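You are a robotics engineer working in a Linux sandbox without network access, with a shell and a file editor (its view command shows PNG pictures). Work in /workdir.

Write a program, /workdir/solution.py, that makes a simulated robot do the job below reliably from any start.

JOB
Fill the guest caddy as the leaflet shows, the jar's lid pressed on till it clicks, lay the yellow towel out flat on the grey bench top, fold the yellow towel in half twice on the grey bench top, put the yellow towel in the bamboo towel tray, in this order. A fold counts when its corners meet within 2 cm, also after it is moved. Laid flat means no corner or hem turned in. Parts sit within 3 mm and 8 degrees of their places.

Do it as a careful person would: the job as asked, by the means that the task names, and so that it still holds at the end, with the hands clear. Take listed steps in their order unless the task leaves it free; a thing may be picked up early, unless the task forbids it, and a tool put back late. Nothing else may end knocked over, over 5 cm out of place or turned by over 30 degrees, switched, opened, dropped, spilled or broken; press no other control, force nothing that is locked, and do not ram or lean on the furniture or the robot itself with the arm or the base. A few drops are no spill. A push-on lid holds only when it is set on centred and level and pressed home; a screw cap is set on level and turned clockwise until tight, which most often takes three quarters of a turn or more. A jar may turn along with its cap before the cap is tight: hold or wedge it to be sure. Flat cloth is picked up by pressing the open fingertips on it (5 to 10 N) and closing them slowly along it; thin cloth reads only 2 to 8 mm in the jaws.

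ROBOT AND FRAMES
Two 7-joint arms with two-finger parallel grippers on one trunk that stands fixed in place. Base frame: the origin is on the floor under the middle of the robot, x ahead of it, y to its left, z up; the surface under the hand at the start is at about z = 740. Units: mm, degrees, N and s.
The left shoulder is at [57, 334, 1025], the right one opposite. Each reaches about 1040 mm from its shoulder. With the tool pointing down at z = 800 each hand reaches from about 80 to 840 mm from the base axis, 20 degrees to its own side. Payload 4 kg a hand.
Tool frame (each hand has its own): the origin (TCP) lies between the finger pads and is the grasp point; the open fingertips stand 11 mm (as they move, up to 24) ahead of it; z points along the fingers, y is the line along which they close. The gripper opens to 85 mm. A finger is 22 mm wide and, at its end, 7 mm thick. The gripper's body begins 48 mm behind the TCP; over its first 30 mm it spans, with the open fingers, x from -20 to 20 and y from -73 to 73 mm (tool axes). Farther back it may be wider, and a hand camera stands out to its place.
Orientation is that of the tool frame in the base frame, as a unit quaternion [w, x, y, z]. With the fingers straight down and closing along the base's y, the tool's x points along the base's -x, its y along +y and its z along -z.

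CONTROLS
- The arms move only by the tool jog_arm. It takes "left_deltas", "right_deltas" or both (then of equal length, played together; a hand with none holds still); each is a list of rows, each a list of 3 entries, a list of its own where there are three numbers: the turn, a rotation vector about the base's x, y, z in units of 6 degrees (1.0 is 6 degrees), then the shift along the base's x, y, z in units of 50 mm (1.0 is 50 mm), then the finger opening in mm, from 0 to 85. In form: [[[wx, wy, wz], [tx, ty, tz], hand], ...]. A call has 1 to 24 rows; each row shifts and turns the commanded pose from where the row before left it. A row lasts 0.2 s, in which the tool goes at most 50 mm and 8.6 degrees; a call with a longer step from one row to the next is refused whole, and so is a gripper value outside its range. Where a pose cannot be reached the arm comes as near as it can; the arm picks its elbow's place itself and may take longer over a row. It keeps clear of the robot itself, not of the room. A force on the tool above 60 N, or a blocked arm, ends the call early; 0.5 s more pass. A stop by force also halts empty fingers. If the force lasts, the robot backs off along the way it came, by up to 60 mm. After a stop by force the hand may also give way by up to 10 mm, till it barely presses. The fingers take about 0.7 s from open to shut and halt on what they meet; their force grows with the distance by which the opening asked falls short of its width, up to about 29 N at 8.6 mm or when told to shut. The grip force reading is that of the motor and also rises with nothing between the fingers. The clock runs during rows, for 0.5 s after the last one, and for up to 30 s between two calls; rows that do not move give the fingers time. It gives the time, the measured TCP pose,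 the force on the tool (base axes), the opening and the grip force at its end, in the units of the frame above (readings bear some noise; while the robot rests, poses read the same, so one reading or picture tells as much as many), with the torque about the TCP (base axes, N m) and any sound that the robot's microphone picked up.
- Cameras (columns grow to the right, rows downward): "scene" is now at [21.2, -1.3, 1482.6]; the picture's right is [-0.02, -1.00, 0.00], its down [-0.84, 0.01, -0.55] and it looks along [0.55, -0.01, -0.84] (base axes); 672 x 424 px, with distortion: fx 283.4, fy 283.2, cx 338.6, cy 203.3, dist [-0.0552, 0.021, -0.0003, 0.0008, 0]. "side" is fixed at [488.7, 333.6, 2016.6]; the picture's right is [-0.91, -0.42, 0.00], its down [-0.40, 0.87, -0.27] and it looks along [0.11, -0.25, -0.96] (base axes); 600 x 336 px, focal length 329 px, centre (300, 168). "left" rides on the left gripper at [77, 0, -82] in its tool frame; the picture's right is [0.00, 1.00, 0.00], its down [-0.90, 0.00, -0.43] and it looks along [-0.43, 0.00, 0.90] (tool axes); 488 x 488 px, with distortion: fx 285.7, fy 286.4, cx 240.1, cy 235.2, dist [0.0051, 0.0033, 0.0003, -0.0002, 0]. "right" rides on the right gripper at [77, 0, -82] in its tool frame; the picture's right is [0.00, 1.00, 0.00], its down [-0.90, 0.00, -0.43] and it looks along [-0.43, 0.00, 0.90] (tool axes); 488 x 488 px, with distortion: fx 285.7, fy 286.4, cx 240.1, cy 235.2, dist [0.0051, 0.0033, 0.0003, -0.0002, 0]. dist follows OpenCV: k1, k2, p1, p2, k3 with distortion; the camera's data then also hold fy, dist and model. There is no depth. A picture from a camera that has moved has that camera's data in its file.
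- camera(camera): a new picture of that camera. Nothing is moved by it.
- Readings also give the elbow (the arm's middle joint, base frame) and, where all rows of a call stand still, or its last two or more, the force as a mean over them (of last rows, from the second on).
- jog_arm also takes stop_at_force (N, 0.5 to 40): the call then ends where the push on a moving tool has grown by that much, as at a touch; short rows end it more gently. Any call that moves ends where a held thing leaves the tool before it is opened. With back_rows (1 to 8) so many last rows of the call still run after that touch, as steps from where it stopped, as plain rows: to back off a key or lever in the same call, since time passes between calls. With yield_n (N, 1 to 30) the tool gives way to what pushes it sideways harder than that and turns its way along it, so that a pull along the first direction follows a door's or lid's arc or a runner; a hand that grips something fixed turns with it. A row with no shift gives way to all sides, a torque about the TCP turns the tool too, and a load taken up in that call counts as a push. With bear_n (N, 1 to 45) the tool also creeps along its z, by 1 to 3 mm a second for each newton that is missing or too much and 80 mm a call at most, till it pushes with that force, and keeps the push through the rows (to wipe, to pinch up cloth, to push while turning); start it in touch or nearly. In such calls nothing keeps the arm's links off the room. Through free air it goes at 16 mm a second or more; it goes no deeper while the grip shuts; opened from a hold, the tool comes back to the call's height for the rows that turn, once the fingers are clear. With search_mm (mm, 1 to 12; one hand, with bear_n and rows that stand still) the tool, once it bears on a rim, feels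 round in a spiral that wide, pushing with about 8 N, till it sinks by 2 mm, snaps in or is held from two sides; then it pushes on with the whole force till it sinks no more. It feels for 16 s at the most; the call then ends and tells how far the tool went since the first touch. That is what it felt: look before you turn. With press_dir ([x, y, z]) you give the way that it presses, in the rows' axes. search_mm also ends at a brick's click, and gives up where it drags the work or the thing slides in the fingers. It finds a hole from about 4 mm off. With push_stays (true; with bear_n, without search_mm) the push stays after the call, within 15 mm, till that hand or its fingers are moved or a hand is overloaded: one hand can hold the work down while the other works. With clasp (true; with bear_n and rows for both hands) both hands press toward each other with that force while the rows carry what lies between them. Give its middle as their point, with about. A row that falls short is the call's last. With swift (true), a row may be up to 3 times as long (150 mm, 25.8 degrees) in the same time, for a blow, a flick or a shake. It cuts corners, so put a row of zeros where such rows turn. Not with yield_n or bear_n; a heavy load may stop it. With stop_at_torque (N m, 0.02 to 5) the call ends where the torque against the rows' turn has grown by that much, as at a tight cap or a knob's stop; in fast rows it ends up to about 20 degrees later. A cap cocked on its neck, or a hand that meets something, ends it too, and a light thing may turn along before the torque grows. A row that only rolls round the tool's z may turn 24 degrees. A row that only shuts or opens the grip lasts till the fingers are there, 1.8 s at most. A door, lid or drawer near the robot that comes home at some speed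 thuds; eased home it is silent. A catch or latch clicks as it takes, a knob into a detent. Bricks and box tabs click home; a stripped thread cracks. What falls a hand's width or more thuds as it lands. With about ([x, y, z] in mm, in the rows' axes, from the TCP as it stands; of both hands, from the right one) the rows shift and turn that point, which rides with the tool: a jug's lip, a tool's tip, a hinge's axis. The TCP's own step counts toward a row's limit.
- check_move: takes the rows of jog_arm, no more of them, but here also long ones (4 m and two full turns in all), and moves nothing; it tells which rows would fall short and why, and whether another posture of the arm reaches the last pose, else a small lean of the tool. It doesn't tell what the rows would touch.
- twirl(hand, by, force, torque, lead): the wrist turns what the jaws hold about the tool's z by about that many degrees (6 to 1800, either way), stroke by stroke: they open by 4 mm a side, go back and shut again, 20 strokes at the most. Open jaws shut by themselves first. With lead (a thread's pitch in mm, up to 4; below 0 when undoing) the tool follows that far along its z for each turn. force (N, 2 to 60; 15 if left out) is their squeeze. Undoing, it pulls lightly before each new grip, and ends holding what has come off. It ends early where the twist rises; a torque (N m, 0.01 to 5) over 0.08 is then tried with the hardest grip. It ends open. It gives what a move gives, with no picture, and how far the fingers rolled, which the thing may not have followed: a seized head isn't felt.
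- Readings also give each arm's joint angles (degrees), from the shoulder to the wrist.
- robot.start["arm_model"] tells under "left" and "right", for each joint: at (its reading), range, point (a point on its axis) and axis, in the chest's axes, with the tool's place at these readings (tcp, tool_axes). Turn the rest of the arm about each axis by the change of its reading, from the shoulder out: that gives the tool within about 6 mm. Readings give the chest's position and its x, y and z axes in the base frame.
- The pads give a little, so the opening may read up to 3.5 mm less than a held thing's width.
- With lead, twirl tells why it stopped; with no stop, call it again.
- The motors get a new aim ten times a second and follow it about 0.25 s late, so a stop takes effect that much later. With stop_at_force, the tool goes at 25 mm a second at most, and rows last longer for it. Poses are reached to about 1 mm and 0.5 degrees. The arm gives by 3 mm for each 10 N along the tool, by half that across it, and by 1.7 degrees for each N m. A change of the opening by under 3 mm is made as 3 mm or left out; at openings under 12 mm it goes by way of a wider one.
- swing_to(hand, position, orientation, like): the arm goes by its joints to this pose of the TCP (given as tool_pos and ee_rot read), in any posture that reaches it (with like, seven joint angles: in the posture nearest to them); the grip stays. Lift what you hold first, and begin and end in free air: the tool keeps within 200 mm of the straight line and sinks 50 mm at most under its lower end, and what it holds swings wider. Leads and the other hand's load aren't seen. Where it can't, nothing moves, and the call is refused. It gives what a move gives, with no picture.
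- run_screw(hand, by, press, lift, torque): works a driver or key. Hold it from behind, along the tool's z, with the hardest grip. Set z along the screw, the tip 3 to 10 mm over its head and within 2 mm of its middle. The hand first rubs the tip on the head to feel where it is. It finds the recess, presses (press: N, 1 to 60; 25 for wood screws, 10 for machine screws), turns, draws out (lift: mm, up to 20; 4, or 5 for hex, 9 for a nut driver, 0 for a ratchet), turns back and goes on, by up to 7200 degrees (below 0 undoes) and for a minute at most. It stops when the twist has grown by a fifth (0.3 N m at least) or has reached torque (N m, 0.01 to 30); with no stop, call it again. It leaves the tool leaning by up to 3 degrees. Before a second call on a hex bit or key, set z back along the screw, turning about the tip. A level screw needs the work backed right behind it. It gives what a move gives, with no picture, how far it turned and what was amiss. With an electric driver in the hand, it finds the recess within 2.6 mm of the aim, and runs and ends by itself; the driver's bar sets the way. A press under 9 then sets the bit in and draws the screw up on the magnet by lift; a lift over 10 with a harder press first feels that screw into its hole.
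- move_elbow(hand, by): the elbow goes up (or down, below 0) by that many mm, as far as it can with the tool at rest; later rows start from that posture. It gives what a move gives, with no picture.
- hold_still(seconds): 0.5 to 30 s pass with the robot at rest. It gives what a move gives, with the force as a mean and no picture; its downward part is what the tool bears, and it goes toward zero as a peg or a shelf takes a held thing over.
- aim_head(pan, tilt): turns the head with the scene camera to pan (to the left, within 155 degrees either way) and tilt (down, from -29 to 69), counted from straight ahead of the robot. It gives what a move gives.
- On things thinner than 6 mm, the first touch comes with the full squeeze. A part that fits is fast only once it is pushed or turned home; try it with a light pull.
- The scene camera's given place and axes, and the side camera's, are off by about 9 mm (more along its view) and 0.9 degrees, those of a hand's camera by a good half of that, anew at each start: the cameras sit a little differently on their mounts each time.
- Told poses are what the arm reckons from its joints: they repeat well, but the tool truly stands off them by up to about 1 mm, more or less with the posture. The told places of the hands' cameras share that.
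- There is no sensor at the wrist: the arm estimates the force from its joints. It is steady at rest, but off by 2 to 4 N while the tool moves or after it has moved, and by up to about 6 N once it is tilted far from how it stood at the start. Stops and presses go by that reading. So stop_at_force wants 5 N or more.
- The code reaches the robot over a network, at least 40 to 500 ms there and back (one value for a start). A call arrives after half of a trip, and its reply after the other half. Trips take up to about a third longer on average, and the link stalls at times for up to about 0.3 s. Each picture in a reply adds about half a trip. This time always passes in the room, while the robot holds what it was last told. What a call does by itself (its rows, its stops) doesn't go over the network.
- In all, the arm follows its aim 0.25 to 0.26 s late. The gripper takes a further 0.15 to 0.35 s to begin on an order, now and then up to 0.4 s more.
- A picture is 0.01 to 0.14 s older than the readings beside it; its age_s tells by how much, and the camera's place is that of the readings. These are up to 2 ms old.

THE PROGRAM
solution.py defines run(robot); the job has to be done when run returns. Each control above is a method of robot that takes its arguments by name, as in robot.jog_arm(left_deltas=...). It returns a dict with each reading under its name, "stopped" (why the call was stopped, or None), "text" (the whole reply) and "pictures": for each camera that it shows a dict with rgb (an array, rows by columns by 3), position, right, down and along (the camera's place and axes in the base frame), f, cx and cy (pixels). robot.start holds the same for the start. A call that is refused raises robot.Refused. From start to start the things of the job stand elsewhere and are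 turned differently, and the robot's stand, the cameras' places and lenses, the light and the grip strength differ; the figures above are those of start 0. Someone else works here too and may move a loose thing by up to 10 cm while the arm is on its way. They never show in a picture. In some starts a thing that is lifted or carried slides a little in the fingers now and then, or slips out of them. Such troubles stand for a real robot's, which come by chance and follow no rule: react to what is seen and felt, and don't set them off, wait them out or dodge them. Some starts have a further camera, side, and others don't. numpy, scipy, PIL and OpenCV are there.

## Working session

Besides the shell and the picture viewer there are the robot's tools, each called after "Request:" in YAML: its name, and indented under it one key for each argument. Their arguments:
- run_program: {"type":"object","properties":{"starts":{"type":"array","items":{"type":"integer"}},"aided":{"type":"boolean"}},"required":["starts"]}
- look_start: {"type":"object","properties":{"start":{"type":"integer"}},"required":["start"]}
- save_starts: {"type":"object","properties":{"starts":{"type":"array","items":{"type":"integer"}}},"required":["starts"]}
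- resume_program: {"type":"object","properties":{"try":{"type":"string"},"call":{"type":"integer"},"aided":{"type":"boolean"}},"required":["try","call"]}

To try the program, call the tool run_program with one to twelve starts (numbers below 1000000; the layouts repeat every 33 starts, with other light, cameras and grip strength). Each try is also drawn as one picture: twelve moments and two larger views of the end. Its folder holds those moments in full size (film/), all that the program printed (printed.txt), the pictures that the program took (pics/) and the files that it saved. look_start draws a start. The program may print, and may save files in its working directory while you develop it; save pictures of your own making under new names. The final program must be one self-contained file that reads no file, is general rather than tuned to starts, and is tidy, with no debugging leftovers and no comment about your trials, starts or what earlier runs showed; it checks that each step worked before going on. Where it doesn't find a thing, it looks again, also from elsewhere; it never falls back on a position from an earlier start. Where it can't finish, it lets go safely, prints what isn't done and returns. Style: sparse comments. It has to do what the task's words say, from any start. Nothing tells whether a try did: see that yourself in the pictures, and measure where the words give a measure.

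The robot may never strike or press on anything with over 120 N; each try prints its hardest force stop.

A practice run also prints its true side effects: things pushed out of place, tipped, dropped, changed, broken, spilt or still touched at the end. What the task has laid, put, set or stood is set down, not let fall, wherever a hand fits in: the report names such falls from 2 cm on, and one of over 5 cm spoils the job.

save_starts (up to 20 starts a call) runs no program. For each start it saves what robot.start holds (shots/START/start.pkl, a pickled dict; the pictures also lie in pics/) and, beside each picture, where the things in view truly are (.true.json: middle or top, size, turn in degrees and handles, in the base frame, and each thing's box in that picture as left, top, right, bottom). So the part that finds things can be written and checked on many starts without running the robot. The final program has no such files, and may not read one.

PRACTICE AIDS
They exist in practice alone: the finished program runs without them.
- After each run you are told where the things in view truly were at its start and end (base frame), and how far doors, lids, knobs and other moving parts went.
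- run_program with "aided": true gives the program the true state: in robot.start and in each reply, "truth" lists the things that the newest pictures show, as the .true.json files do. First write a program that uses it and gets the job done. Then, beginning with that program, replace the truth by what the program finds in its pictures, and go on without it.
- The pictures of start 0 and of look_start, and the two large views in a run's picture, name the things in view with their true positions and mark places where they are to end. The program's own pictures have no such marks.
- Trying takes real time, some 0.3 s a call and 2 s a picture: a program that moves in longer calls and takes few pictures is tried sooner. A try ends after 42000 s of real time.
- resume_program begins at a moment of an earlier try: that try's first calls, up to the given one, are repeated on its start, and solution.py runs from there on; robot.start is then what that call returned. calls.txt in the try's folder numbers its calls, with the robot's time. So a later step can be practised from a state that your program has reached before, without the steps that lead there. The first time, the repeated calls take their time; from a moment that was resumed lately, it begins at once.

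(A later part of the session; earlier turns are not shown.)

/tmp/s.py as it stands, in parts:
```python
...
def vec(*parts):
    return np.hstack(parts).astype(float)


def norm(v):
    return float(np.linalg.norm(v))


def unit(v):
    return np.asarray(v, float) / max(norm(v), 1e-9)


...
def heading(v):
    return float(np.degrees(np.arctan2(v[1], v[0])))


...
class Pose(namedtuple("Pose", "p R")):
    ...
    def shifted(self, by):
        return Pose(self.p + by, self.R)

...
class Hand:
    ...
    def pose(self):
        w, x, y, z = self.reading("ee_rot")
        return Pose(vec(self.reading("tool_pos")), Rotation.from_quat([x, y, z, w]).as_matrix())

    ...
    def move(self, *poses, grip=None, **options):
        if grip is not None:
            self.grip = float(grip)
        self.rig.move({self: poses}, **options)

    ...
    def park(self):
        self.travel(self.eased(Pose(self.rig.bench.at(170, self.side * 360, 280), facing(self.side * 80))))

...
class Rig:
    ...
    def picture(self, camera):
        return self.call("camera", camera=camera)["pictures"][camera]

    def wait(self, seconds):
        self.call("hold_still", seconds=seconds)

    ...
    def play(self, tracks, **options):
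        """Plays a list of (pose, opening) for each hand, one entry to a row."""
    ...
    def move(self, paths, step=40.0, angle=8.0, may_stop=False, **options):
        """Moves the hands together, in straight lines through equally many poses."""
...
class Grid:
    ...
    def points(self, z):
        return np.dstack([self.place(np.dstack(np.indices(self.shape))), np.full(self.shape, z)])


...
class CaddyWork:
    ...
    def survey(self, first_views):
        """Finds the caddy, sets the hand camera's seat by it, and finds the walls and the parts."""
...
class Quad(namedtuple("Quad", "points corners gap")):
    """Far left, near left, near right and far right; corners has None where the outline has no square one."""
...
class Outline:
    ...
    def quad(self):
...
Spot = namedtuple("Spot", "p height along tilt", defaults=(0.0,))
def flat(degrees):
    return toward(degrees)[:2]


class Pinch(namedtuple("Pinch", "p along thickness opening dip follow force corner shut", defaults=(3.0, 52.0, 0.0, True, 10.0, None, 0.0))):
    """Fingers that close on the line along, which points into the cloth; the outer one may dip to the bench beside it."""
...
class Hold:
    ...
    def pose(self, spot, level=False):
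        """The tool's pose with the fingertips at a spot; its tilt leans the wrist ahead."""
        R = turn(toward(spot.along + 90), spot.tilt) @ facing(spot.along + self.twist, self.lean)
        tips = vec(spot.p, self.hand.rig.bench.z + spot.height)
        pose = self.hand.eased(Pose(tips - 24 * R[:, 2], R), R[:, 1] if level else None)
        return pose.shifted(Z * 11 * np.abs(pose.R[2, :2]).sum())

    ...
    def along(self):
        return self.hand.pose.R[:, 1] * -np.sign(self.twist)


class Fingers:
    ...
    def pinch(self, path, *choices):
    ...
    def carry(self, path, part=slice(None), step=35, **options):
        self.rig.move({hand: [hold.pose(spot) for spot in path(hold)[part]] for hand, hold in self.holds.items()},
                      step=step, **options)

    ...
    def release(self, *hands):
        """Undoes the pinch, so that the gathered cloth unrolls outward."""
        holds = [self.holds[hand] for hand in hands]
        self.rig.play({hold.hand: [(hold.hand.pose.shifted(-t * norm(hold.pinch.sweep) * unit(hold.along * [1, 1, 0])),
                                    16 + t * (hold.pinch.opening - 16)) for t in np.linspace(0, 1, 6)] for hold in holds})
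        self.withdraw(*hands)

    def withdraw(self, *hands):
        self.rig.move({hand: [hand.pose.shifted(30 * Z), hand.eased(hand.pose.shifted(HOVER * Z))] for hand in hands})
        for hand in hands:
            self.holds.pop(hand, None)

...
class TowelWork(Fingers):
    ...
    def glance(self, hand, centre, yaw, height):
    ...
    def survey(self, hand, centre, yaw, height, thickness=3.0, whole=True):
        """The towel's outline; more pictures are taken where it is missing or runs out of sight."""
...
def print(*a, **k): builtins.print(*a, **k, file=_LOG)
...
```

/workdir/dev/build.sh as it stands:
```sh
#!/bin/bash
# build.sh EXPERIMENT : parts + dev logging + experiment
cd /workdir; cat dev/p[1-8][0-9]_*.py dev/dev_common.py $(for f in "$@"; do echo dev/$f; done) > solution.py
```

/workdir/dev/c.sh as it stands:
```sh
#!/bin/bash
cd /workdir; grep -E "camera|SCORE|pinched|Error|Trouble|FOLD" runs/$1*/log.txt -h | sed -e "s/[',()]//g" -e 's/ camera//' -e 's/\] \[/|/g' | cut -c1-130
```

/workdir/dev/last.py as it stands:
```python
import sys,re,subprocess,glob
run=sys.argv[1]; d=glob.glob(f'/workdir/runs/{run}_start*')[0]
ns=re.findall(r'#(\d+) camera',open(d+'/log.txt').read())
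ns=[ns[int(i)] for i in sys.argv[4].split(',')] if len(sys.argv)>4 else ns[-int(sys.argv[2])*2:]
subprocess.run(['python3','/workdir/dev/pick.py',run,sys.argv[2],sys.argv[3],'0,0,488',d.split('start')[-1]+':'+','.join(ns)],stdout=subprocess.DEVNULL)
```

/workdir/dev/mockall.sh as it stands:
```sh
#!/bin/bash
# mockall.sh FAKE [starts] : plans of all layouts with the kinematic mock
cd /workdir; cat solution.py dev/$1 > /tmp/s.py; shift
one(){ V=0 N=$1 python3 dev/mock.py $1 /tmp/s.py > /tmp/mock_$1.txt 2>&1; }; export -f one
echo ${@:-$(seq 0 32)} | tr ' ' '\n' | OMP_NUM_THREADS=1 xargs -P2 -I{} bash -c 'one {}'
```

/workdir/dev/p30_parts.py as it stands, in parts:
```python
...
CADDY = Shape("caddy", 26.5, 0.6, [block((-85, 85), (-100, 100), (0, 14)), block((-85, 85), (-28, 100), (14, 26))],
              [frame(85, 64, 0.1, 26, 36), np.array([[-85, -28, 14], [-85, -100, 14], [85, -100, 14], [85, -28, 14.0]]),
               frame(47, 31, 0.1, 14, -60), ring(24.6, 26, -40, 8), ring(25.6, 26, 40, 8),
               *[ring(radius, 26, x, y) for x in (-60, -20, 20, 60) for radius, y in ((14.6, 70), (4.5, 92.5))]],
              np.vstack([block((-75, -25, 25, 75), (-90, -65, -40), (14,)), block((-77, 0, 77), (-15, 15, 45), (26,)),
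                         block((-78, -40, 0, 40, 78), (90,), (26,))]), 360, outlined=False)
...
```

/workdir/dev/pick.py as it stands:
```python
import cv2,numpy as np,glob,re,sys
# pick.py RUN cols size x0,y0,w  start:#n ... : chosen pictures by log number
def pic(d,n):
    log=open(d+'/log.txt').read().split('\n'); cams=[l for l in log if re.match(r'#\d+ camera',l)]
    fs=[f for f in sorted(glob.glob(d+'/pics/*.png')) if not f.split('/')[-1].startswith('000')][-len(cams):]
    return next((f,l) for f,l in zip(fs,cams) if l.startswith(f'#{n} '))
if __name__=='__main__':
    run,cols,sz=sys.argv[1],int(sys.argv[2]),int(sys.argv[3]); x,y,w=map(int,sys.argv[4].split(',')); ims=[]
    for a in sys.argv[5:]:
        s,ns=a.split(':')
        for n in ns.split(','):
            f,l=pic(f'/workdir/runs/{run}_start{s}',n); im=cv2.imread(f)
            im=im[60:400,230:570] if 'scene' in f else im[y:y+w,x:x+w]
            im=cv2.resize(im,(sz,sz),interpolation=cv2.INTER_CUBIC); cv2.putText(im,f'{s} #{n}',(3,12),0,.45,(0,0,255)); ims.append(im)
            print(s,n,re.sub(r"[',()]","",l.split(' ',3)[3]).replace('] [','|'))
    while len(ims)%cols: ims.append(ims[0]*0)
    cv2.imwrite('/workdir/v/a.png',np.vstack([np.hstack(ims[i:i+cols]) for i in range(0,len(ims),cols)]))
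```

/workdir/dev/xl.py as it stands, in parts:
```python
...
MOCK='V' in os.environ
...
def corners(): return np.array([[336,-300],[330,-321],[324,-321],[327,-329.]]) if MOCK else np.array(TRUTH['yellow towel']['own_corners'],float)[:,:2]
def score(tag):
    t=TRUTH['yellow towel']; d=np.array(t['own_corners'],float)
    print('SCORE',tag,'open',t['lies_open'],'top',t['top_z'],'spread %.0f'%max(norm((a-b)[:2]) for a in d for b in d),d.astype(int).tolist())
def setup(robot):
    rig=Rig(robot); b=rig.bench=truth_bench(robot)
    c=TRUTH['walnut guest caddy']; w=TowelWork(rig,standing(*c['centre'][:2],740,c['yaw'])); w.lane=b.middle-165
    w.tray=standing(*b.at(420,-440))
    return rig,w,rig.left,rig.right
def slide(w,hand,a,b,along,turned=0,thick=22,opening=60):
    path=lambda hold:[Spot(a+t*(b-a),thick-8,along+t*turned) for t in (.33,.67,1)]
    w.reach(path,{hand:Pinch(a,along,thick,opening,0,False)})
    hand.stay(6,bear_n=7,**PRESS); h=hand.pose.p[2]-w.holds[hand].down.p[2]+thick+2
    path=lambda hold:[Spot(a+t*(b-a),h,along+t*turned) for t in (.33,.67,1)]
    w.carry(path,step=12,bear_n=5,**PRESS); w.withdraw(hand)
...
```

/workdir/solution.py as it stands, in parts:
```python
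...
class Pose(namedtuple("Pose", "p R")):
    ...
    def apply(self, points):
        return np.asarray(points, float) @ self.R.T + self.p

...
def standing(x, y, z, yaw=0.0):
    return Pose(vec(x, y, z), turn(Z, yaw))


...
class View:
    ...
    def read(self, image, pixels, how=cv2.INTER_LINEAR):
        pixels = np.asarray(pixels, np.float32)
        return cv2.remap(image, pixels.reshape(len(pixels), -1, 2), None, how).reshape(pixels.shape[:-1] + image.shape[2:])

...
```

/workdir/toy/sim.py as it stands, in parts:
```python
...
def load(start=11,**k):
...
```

```bash
cd /workdir/dev; grep -B1 "SCORE T65 drag" ../runs/045_start11/log.txt | cut -c1-150; cat >> xl.py <<'EOF'
def fold1t(w,c,psi=15):
    rig=w.rig; L,R=rig.hands
    l,r=(c[0]+c[3])/2,(c[1]+c[2])/2; u=unit(r-l); yaw=heading(u)+90
    P={L:Pinch(l+15*u,yaw-psi,3,56,0,False),R:Pinch(r-15*u,yaw-psi,3,56,0,False)}; half=norm(r-l)/2-13
    def at(st): return lambda hold:[Spot(w.at(65+a,hold.hand.side*half),h,0,t) for a,h,t in st]
    lay=at([(10,205,65),(10,175,65),(70,160,65),(110,140,65),(150,85,50),(212,14,35),(232,22,35),(252,60,35)])
    path=lambda hold:[Spot(hold.pinch.p,70,yaw),Spot(hold.pinch.p,205,yaw)]+lay(hold)
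    w.pinch(path,P); w.carry(path,slice(3),step=30); rig.wait(1); rig.picture('right'); w.carry(path,slice(3,8),step=16); rig.picture('right')
    rig.play({h:[(h.pose,24)] for h in P}); w.carry(path,slice(8,10),step=15); rig.picture('right')
    w.withdraw(L,R)
def fold2f(w,l,r,depth,far=30,T=50,opening=78,back=62):
    rig=w.rig; L,R=rig.hands; u=unit(r-l); along=heading(u); v=flat(along+90); U=vec(u,0)
    insets={R:15,L:depth-far}
    P={h:Pinch(l+(opening/2-7)*u+i*v,along,6,opening,5) for h,i in insets.items()}
    goal=[r-10*u]; more={R:0,L:8}; k={R:1,L:0}
    def at(st,side=0): return lambda hold:[Spot(goal[0]+(insets[hold.hand]+side)*v-a*u,h+more[hold.hand],along,t*k[hold.hand]) for a,h,t in st]
    up=at([(212,35,0),(160,95,T*.4),(120,92,T*.8)])
    down=lambda hold:at([(back+12,45,T),(back,20,T)],3)(hold)
    path=lambda hold:up(hold)+down(hold)
    w.pinch(path,P); rig.picture('right'); w.carry(up,step=20); rig.picture('right')
    if not MOCK: d=corners(); goal[0]=(d[1]+d[2])/2
    w.carry(down,step=15); rig.picture('right')
    rig.play({h:[(h.pose.shifted(-w.holds[h].along*(g/2-6)+Z*max(0,w.holds[h].along[2]*(g-12))),g) for g in (24,36,48,60,70,70,70,70)] for h in P}); rig.picture('right')
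    rig.move({h:[h.pose.shifted(U*45+Z*32),h.pose.shifted(U*70+Z*45)] for h in P},step=8); rig.picture('right')
    w.withdraw(L,R); rig.picture('right'); score('fold2')
def transfer(w,yy=-450):
    rig=w.rig; L,R=rig.hands
    q=w.survey(R,corners().mean(0)+[100,70],-70,230,12).quad() if not MOCK else Quad(np.array([[530,-165],[325,-165],[325,-320],[530,-320.]]),0,0); print(q.points.tolist())
    a=q.points.mean(0)-10*flat(q.yaw)
    slide(w,R,a,vec(350,yy-4),q.yaw,-q.yaw,thick=16)
    q=w.survey(R,vec(370,-450),-30,230,12).quad() if not MOCK else Quad(np.array([[470,-373],[265,-373],[265,-527],[470,-527.]]),0,0); score('slid'); print(q.points.tolist())
    edge=(q.points[0]+q.points[3])/2
    P=Pinch(edge-25*x,180,12,66,11)
    path=lambda hold:[Spot(p,h,180) for p,h in ((edge-50*x,48),(vec(460,yy),100),(vec(533,yy),115),(vec(588,yy),112),(vec(633,yy),78),(vec(672,yy),48),(vec(690,yy),30))]
    w.pinch(path,{R:P})
    w.carry(path,slice(3),step=15); w.carry(path,slice(3,7),step=12); rig.picture('right')
    w.release(R)
    w.glance(R,vec(610,-450),-40,240); score('tray')
EOF
cat > x25.py <<'EOF'
@guarded
def run(robot):
    rig,w,L,R=setup(robot)
    fold1t(w,np.array([[685,-21],[687,-315],[289,-322],[288,-27.]])); rig.picture('right'); score('fold1')
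    d=corners() if not MOCK else np.array([[333,-25],[333,-320]])[[0,1,1,0]]
    if max(norm(d[0]-d[3]),norm(d[1]-d[2]))>22: return
    L.park()
    u=unit(d[1]-d[0]); l=(d[0]+d[3])/2; l=l+u*min((d[0]-l)@u,(d[3]-l)@u)
    fold2f(w,l,(d[1]+d[2])/2,198); L.park()
    transfer(w)
EOF
./build.sh xl.py x25.py; ./mockall.sh none.py 11; grep -E "LIMIT|ARMS|plan|Error|Trouble" /tmp/mock_11.txt
```

```text
#14 camera right ('[[289, -20, 777], [273, -316, 769], [272, -324, 778], [269, -30, 785]]', 0.09, 971.0)
SCORE T65 drag hang top-bottom [-20.0, -10.0, 8.0] [-1.0, -8.0, 9.0]
--
#16 camera right ('[[315, -20, 743], [305, -315, 743], [307, -324, 749], [313, -30, 755]]', 0.35, 846.0)
SCORE T65 drag top-bottom [-2.0, -10.0, 12.0] [2.0, -9.0, 6.0]
  > plan 0.0 [('right', -90, 0, 56, array([ 487.9, -303.5])), ('left', 90, 0, 56, array([486.6, -39. ]))]
  > plan 6.9 [('right', -90, 0, 78, array([348., -57.])), ('left', -90, 30, 78, array([501., -57.]))]
   !!!!! LIMIT left -99
   !!!!! LIMIT left -99
  > plan 0.0 [('right', -90, 0, 60, array([ 417.5, -242.5]))]
  > plan 0.0 [('right', 90, 0, 66, array([ 445., -450.]))]
```

```bash
cd /workdir/dev; sed -i 's/\[h.pose.shifted(U\*45+Z\*32),h.pose.shifted(U\*70+Z\*45)\]/[h.eased(h.pose.shifted(U*45+Z*32)),h.eased(h.pose.shifted(U*70+Z*45))]/' xl.py; ./build.sh xl.py x25.py; ./mockall.sh none.py 11; grep -E "LIMIT|ARMS|plan|Error|Trouble" /tmp/mock_11.txt
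```

```text
  > plan 0.0 [('right', -90, 0, 56, array([ 487.9, -303.5])), ('left', 90, 0, 56, array([486.6, -39. ]))]
  > plan 6.9 [('right', -90, 0, 78, array([348., -57.])), ('left', -90, 30, 78, array([501., -57.]))]
  > plan 0.0 [('right', -90, 0, 60, array([ 417.5, -242.5]))]
  > plan 0.0 [('right', 90, 0, 66, array([ 445., -450.]))]
```

Request:
resume_program:
  try: "018_start11"
  call: 58
  aided: true

```text
start 11: the program ran to its end; ended at 209 s after 32 calls; force stops 0; side effects: none; picture: runs/046_start11/film.png
truly, at the start (base frame, mm): walnut guest caddy middle [614.0, 190.0, 753.0], turned -112.0 degrees; green shampoo bottle middle [730.0, 430.0, 786.0], turned -86.0 degrees; yellow conditioner bottle middle [723.0, 519.0, 786.0], turned -86.0 degrees; blue shower gel bottle middle [733.0, 385.0, 786.0], turned -86.0 degrees; pink body milk bottle middle [727.0, 475.0, 786.0], turned -86.0 degrees; cotton pad jar middle [655.0, 494.0, 769.0], turned -86.0 degrees; white tumbler middle [662.0, 399.0, 785.0], turned -86.0 degrees; guest soap dish middle [523.0, 472.0, 754.0], turned -86.0 degrees; lavender soap bar middle [588.0, 484.0, 758.0], turned -86.0 degrees; wooden jar lid middle [592.0, 394.0, 754.0], turned -86.0 degrees; yellow towel middle [622.0, -98.0, 762.0], its own corners [[636.0, 6.0, 743.0], [538.0, -87.0, 754.0], [489.0, -192.0, 744.0], [680.0, -18.0, 766.0]], 25% lying open; grey bench top top [600.0, -10.0, 740.0], turned -90.0 degrees; bamboo towel tray top [630.0, -450.0, 746.0], turned -90.0 degrees; cream toiletries tray middle [624.0, 442.0, 746.0], turned -86.0 degrees
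truly, at the end (base frame, mm): walnut guest caddy middle [614.0, 190.0, 753.0], turned -112.0 degrees; green shampoo bottle middle [730.0, 430.0, 786.0], turned -86.0 degrees; yellow conditioner bottle middle [723.0, 519.0, 786.0], turned -86.0 degrees; blue shower gel bottle middle [733.0, 385.0, 786.0], turned -86.0 degrees; pink body milk bottle middle [727.0, 475.0, 786.0], turned -86.0 degrees; cotton pad jar middle [655.0, 494.0, 769.0], turned -86.0 degrees; white tumbler middle [662.0, 399.0, 785.0], turned -86.0 degrees; guest soap dish middle [523.0, 472.0, 754.0], turned -86.0 degrees; lavender soap bar middle [588.0, 484.0, 758.0], turned -86.0 degrees; wooden jar lid middle [592.0, 394.0, 754.0], turned -86.0 degrees; yellow towel middle [402.0, -253.0, 751.0], its own corners [[309.0, -307.0, 767.0], [309.0, -313.0, 743.0], [303.0, -322.0, 748.0], [305.0, -324.0, 754.0]], 27% lying open; grey bench top top [600.0, -10.0, 740.0], turned -90.0 degrees; bamboo towel tray top [630.0, -450.0, 746.0], turned -90.0 degrees; bamboo towel tray middle [630.0, -450.0, 754.0], turned -90.0 degrees
y", line 450, in move
    raise Trouble(self.stopped)
<run_path>.Trouble: stopped in row 4 (right hand): the arm was blocked (forearm on something outside); the commanded pose is now the measured one
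```

```bash
cd /workdir; dev/c.sh 046_start11 | cut -c1-160; python3 dev/last.py 046 4 340
```

```text
  > pinched [6.7 7.7]
#8 right [[290 -21 767|276 -317 765|271 -328 774|257 -40 779]] 0.08 962.0
#10 right [[314 -21 743|308 -319 744|303 -328 751|312 -33 761]] 0.52 772.0
#13 right [[314 -21 743|308 -319 744|304 -328 751|312 -33 761]] 0.53 761.0
#15 right [[314 -21 743|308 -319 744|304 -328 751|312 -33 761]] 0.53 761.0
SCORE fold1 open 0.53 top 761.0 spread 307 [[314 -21 743|308 -319 744|304 -328 751|312 -33 761]]
  > pinched [7.7 11.3]
#23 right [[322 -83 752|308 -311 744|303 -319 751|325 -88 800]] 0.43 800.0
#25 right [[317 -200 842|309 -314 744|305 -323 751|322 -233 875]] 0.29 875.0
#27 right [[321 -262 776|309 -313 744|304 -322 751|324 -300 801]] 0.27 805.0
#29 right [[345 -263 813|309 -313 744|304 -322 751|324 -302 810]] 0.27 813.0
#31 right [[309 -307 767|309 -313 743|303 -322 748|305 -324 754]] 0.27 777.0
    raise Troubleself.stopped
<run_path>.Trouble: stopped in row 4 right hand: the arm was blocked forearm on something outside; the commanded pose is now the m
```

View /workdir/v/a.png

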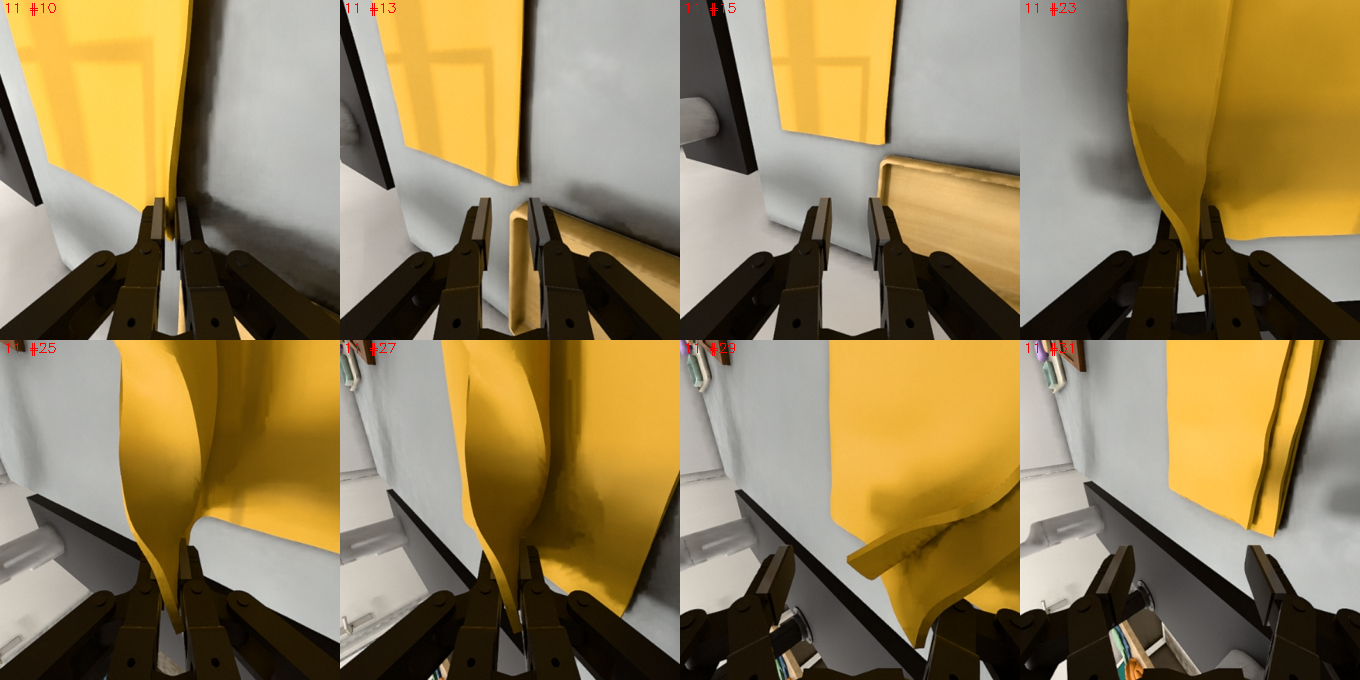

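```bash
cd /workdir/dev; grep -E "^#(26|28|30|32) " ../runs/046_start11/log.txt | cut -c1-230; cat p30_parts.py | head -90; cat > t20.py <<'EOF'
import json,glob,numpy as np
ns={}; exec(open('/workdir/solution.py').read(),ns); globals().update({k:v for k,v in ns.items() if k!='print'})
for i in range(33):
    T={}
    for f in glob.glob(f'/workdir/shots/{i}/pics/*.true.json'):
        for t in json.load(open(f))['things']: T[t['name']]=t
    b=T['grey bench top']['top']; c=T['walnut guest caddy']; P=standing(*c['centre'][:2],740,c['yaw']).apply(CADDY.points)
    k=P[P[:,1].argmin()]; j=P[P[:,0].argmin()]; tt=T['cream toiletries tray']
    print(i,'mid',b[1],'front',b[0]-390,'caddy minx',j[:2].round(),'miny',k[:2].round(),'yaw',c['yaw'],'cream',tt['centre'][:2])
EOF
python3 t20.py
```

```text
#26 jog_a t=201.1 w=741  l [ 485.9 -251.4  797.2] j[ 40  72 -14  34 -11  72 -34] F[ 1.8 -0.4  2. ] o9.1 r [ 326.7 -275.8  784.9] j[-39  50  -4 130 -54  47  88] F[ 2.5 -0.9  0.5] o6.5  {'the right upper arm leant on something, up t
#28 jog_a t=203.7 w=791  l [ 487.9 -225.1  807.4] j[ 37  68 -15  42 -11  70 -32] F[-1.1 -3.   1.1] o70.3 r [ 325.6 -257.4  806. ] j[-37  46  -6 133 -55  47  85] F[ 2.7 -1.4 -2.1] o70.3  {'the right upper arm leant on something, up
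#30 jog_a t=206.9 w=837  l [ 484.5 -293.1  850.9] j[ 42  69 -15  31 -12  72 -35] F[-0.6 -1.4 -0.3] o70.3 r [ 323.3 -325.4  851.5] j[-42  39   0 126 -41  61  76] F[ 2.5 -0.2 -2.2] o70.3  {'the right forearm leant on something, up t
#32 jog_a t=208.7 w=845  l [ 482.8 -291.1  936.2] j[ 41  62 -16  33 -12  74 -36] F[ 1.5 -1.8 -5. ] o70.3 r [ 321.2 -320.8  949. ] j[-41  24   1 122 -37  76  64] F[ 3.9 -2.  -2. ] o70.3 stopped in row 4 (right hand): the arm was bl


# ---------------------------------------------------------------- seeing rigid things

def ring(radius, z, x=0.0, y=0.0, count=48):
    angles = (np.arange(count) + 0.5) * 2 * np.pi / count
    return np.c_[x + radius * np.cos(angles), y + radius * np.sin(angles), np.full(count, z)]


def frame(half_x, half_y, corner, z, y=0.0):
    loop = ring(corner, z, count=24)
    return loop + np.sign(loop) * [half_x - corner, half_y - corner, 0] + [0, y, 0]


def lathe(*profile):
    return np.vstack([ring(radius, z) for radius, z in profile])


def cushion(half_x, half_y, height, edge):
    return np.vstack([frame(half_x - inset, half_y - inset, edge - inset + 0.01, z)
                      for a in np.radians([0, 22, 45, 68, 90]) for inset in [edge * (1 - np.cos(a))]
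                      for z in (edge * (1 - np.sin(a)), height - edge * (1 - np.sin(a)))])


def walk(loop, spacing):
    """Evenly spread points on a closed line, each with its tangent."""
    legs = np.roll(loop, -1, 0) - loop
    lengths = np.linalg.norm(legs, axis=1) + 1e-9
    ends = np.cumsum(lengths)
    marks = np.arange(spacing / 2, ends[-1], spacing)
    leg = np.searchsorted(ends, marks)
    tangents = legs[leg] / lengths[leg, None]
    return np.c_[loop[leg] + tangents * (marks - ends[leg] + lengths[leg])[:, None], tangents]


class Shape:
    """Convex solids (lower ones first), edges on top, and points that show the colour. The origin is under its foot."""

    def __init__(self, name, hue, saturation, solids, loops, paint, period=0, outlined=True):
        self.name, self.solids, self.paint, self.period, self.outlined = name, solids, paint, period, outlined
        self.hue, self.saturation = hue, saturation
        self.points = np.vstack(solids)
        self.size = self.points.max(0)
        self.reach = np.linalg.norm(self.points[:, :2], axis=1).max()
        self.spacing = max(2.5, self.reach / 22)
        self.edges = np.vstack([np.zeros((0, 6)), *[walk(loop, self.spacing) for loop in loops]])

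    def contour(self, pose, view):
        """The points and tangents, in the thing's own frame, at which a picture should show edges."""
        found = [self.edges if (view.camera().p - pose.apply(self.size * Z)) @ pose.R[:, 2] > 0 else self.edges[:0]]
        covers = []
        for solid in self.solids[::-1] if self.outlined else ():
            pixels = view.project(pose.apply(solid)).astype(np.float32)
            hull = cv2.convexHull(pixels, returnPoints=False)[:, 0]
            rim = walk(solid[hull], self.spacing)
            for cover in covers:
                rim = rim[[cv2.pointPolygonTest(cover, tuple(p), True) < -2 for p in view.project(pose.apply(rim[:, :3]))]]
            covers.append(pixels[hull])
            found.append(rim)
        return np.vstack(found)

    def likeness(self, view):
        along, across = np.moveaxis(view.chroma @ turn(Z, self.hue)[:2, :2], -1, 0)
        return np.exp(-((along - self.saturation) / (0.04 + 0.35 * self.saturation)) ** 2
                      - (across / (0.035 + 0.14 * self.saturation)) ** 2).astype(np.float32)

    def distance(self, pose, points):
        """How far points lie from the boxes or cylinders that enclose the solids."""
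        local, nearest = pose.inverse().apply(points), np.inf
        for solid in self.solids:
            low, high = solid.min(0), solid.max(0)
            out = np.maximum(low - local, local - high)
            if not self.period:
                out = np.c_[np.linalg.norm(local[:, :2], axis=1) - high[0], out[:, 2]]
            nearest = np.minimum(nearest, np.linalg.norm(np.maximum(out, 0), axis=1) + np.minimum(out.max(1), 0))
        return nearest


def bottle(colour, hue, saturation):
    return Shape(f"{colour} bottle", hue, saturation, [lathe((14.1, 1), (14.1, 58.5), (9.6, 67)), lathe((9.6, 67), (9.6, 79.7))],
                 [ring(9.6, 79.7)], np.vstack([ring(12.5, 61, count=8), ring(11, 54, count=4)]))


def cup(name, hue, saturation, radius, wall, height):
    return Shape(name, hue, saturation, [lathe((radius, 1), (radius, height))], [ring(radius, height), ring(radius - wall, height)],
                 np.vstack([ring(radius - wall / 2, height, count=10), ring(radius - wall, height - 8, count=6)]))


BOTTLES = [bottle("green", 122, 0.45), bottle("yellow", 46, 0.8), bottle("blue", 210, 0.65), bottle("pink", 349, 0.36)]
JAR = cup("jar", 155, 0.12, 24.1, 3.6, 46.3)
wall clock 1798638284.48321
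0 mid -10.0 front 210.0 caddy minx [466. 137.] miny [623.  13.] yaw -128.0 cream [632.0, 432.0]
1 mid -10.0 front 210.0 caddy minx [541. 226.] miny [569.  28.] yaw 8.0 cream [624.0, 437.0]
2 mid -10.0 front 210.0 caddy minx [516.  39.] miny [686.  37.] yaw -1.0 cream [623.0, 428.0]
3 mid -60.0 front 210.0 caddy minx [377. 158.] miny [446.   3.] yaw -66.0 cream [628.0, 375.0]
4 mid -10.0 front 210.0 caddy minx [453.  97.] miny [610.  33.] yaw 158.0 cream [625.0, 438.0]
5 mid -10.0 front 210.0 caddy minx [404. 104.] miny [590.  29.] yaw -112.0 cream [620.0, 420.0]
6 mid -10.0 front 210.0 caddy minx [467.  92.] miny [630.  43.] yaw 163.0 cream [629.0, 420.0]
7 mid -10.0 front 210.0 caddy minx [508. 196.] miny [540.  -1.] yaw -171.0 cream [637.0, 445.0]
8 mid -10.0 front 210.0 caddy minx [480. 220.] miny [558.  36.] yaw 23.0 cream [630.0, 422.0]
9 mid -10.0 front 210.0 caddy minx [463.  57.] miny [633.  48.] yaw 177.0 cream [620.0, 439.0]
10 mid -10.0 front 210.0 caddy minx [533.  97.] miny [700.  65.] yaw 169.0 cream [620.0, 420.0]
11 mid -10.0 front 210.0 caddy minx [489. 149.] miny [675.  74.] yaw -112.0 cream [624.0, 442.0]
12 mid -60.0 front 210.0 caddy minx [476.  85.] miny [640. -30.] yaw -125.0 cream [621.0, 376.0]
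13 mid -10.0 front 210.0 caddy minx [449.  51.] miny [617.  27.] yaw 172.0 cream [622.0, 430.0]
14 mid -10.0 front 210.0 caddy minx [469. 185.] miny [605.  39.] yaw -137.0 cream [631.0, 438.0]
15 mid -10.0 front 210.0 caddy minx [473. 122.] miny [616.  30.] yaw -33.0 cream [636.0, 422.0]
16 mid -110.0 front 260.0 caddy minx [564. -53.] miny [733. -74.] yaw -7.0 cream [670.0, 320.0]
17 mid -110.0 front 210.0 caddy minx [420.  55.] miny [566. -81.] yaw 47.0 cream [620.0, 320.0]
18 mid -10.0 front 210.0 caddy minx [489. 131.] miny [639.  51.] yaw 152.0 cream [629.0, 435.0]
19 mid -10.0 front 210.0 caddy minx [462. 224.] miny [477.  55.] yaw -85.0 cream [633.0, 417.0]
20 mid -10.0 front 210.0 caddy minx [373.  85.] miny [553.  -2.] yaw -116.0 cream [624.0, 430.0]
21 mid -10.0 front 210.0 caddy minx [481. 239.] miny [552.  52.] yaw 21.0 cream [632.0, 424.0]
22 mid -10.0 front 210.0 caddy minx [474. 149.] miny [603.  38.] yaw 139.0 cream [629.0, 436.0]
23 mid -10.0 front 210.0 caddy minx [449. 256.] miny [477.  58.] yaw -172.0 cream [620.0, 420.0]
24 mid 40.0 front 210.0 caddy minx [494. 139.] miny [649.  70.] yaw 156.0 cream [619.0, 487.0]
25 mid 40.0 front 210.0 caddy minx [504. 300.] miny [525. 101.] yaw -174.0 cream [629.0, 486.0]
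26 mid -10.0 front 210.0 caddy minx [456. 166.] miny [570.  40.] yaw -48.0 cream [625.0, 436.0]
27 mid -60.0 front 210.0 caddy minx [554.  28.] miny [723.   7.] yaw -7.0 cream [628.0, 382.0]
28 mid -60.0 front 210.0 caddy minx [485. 195.] miny [547.   5.] yaw -162.0 cream [630.0, 384.0]
29 mid 40.0 front 210.0 caddy minx [474. 244.] miny [546.  90.] yaw 115.0 cream [620.0, 470.0]Traceback (most recent call last):
  File "/workdir/dev/t20.py", line 8, in <module>
    k=P[P[:,1].argmin()]; j=P[P[:,0].argmin()]; tt=T['cream toiletries tray']
                                                   ~^^^^^^^^^^^^^^^^^^^^^^^^^
KeyError: 'cream toiletries tray'
```

```bash
cd /workdir; ls; ls dev; wc -l dev/*.py; cat dev/build.sh
```

```text
dev
pics
runs
shots
solution.py
start0
toy
v
base0.py
build.sh
c.sh
cal0.npy
cal1.npy
dev_common.py
exp.py
fake15.py
fake3.py
fake8.py
g.sh
geo0.py
kin0.py
last.py
lg.sh
mock.py
mockall.sh
mont.py
none.py
off.py
old2_p50.py
old3_p50.py
old4_p50.py
old4_p55.py
old_p50.py
ov.py
p10_core.py
p20_vision.py
p25_bench.py
p30_parts.py
p35_caddy.py
p40_outline.py
p50_cloth.py
p55_towel.py
pick.py
prof.py
sheet.py
strip.py
t1.py
t10.py
t11.py
t12.py
t13.py
t14.py
t15.py
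t2.py
t20.py
t3.py
t4.py
t5.py
t6.py
t7.py
t8.py
t9.py
tl.py
x1.py
x10.py
x11.py
x12.py
x13.py
x14.py
x15.py
x16.py
x17.py
x18.py
x19.py
x2.py
x20.py
x21.py
x22.py
x23.py
x24.py
x25.py
x3.py
x4.py
x5.py
x6.py
x7.py
x8.py
x9.py
xl.py
xlib.py
    33 dev/base0.py
    65 dev/dev_common.py
    44 dev/exp.py
    23 dev/fake15.py
     5 dev/fake3.py
    18 dev/fake8.py
    39 dev/geo0.py
    26 dev/kin0.py
     5 dev/last.py
    39 dev/mock.py
    14 dev/mont.py
     1 dev/none.py
    48 dev/off.py
   159 dev/old2_p50.py
   159 dev/old3_p50.py
   165 dev/old4_p50.py
   279 dev/old4_p55.py
   190 dev/old_p50.py
    10 dev/ov.py
   477 dev/p10_core.py
   142 dev/p20_vision.py
    20 dev/p25_bench.py
   229 dev/p30_parts.py
   285 dev/p35_caddy.py
   124 dev/p40_outline.py
   170 dev/p50_cloth.py
   279 dev/p55_towel.py
    17 dev/pick.py
     6 dev/prof.py
    15 dev/sheet.py
     9 dev/strip.py
    35 dev/t1.py
    13 dev/t10.py
    37 dev/t11.py
    14 dev/t12.py
    17 dev/t13.py
    12 dev/t14.py
    10 dev/t15.py
    35 dev/t2.py
     9 dev/t20.py
    21 dev/t3.py
    22 dev/t4.py
    21 dev/t5.py
     6 dev/t6.py
    34 dev/t7.py
     9 dev/t8.py
    30 dev/t9.py
    27 dev/tl.py
    19 dev/x1.py
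    31 dev/x10.py
    17 dev/x11.py
    48 dev/x12.py
    41 dev/x13.py
    20 dev/x14.py
    18 dev/x15.py
     8 dev/x16.py
    15 dev/x17.py
     5 dev/x18.py
     8 dev/x19.py
    11 dev/x2.py
     5 dev/x20.py
    19 dev/x21.py
     5 dev/x22.py
     9 dev/x23.py
    22 dev/x24.py
    10 dev/x25.py
    26 dev/x3.py
    31 dev/x4.py
    24 dev/x5.py
    20 dev/x6.py
    21 dev/x7.py
    16 dev/x8.py
    12 dev/x9.py
   176 dev/xl.py
    59 dev/xlib.py
  4143 total
#!/bin/bash
# build.sh EXPERIMENT : parts + dev logging + experiment
cd /workdir; cat dev/p[1-8][0-9]_*.py dev/dev_common.py $(for f in "$@"; do echo dev/$f; done) > solution.py
```

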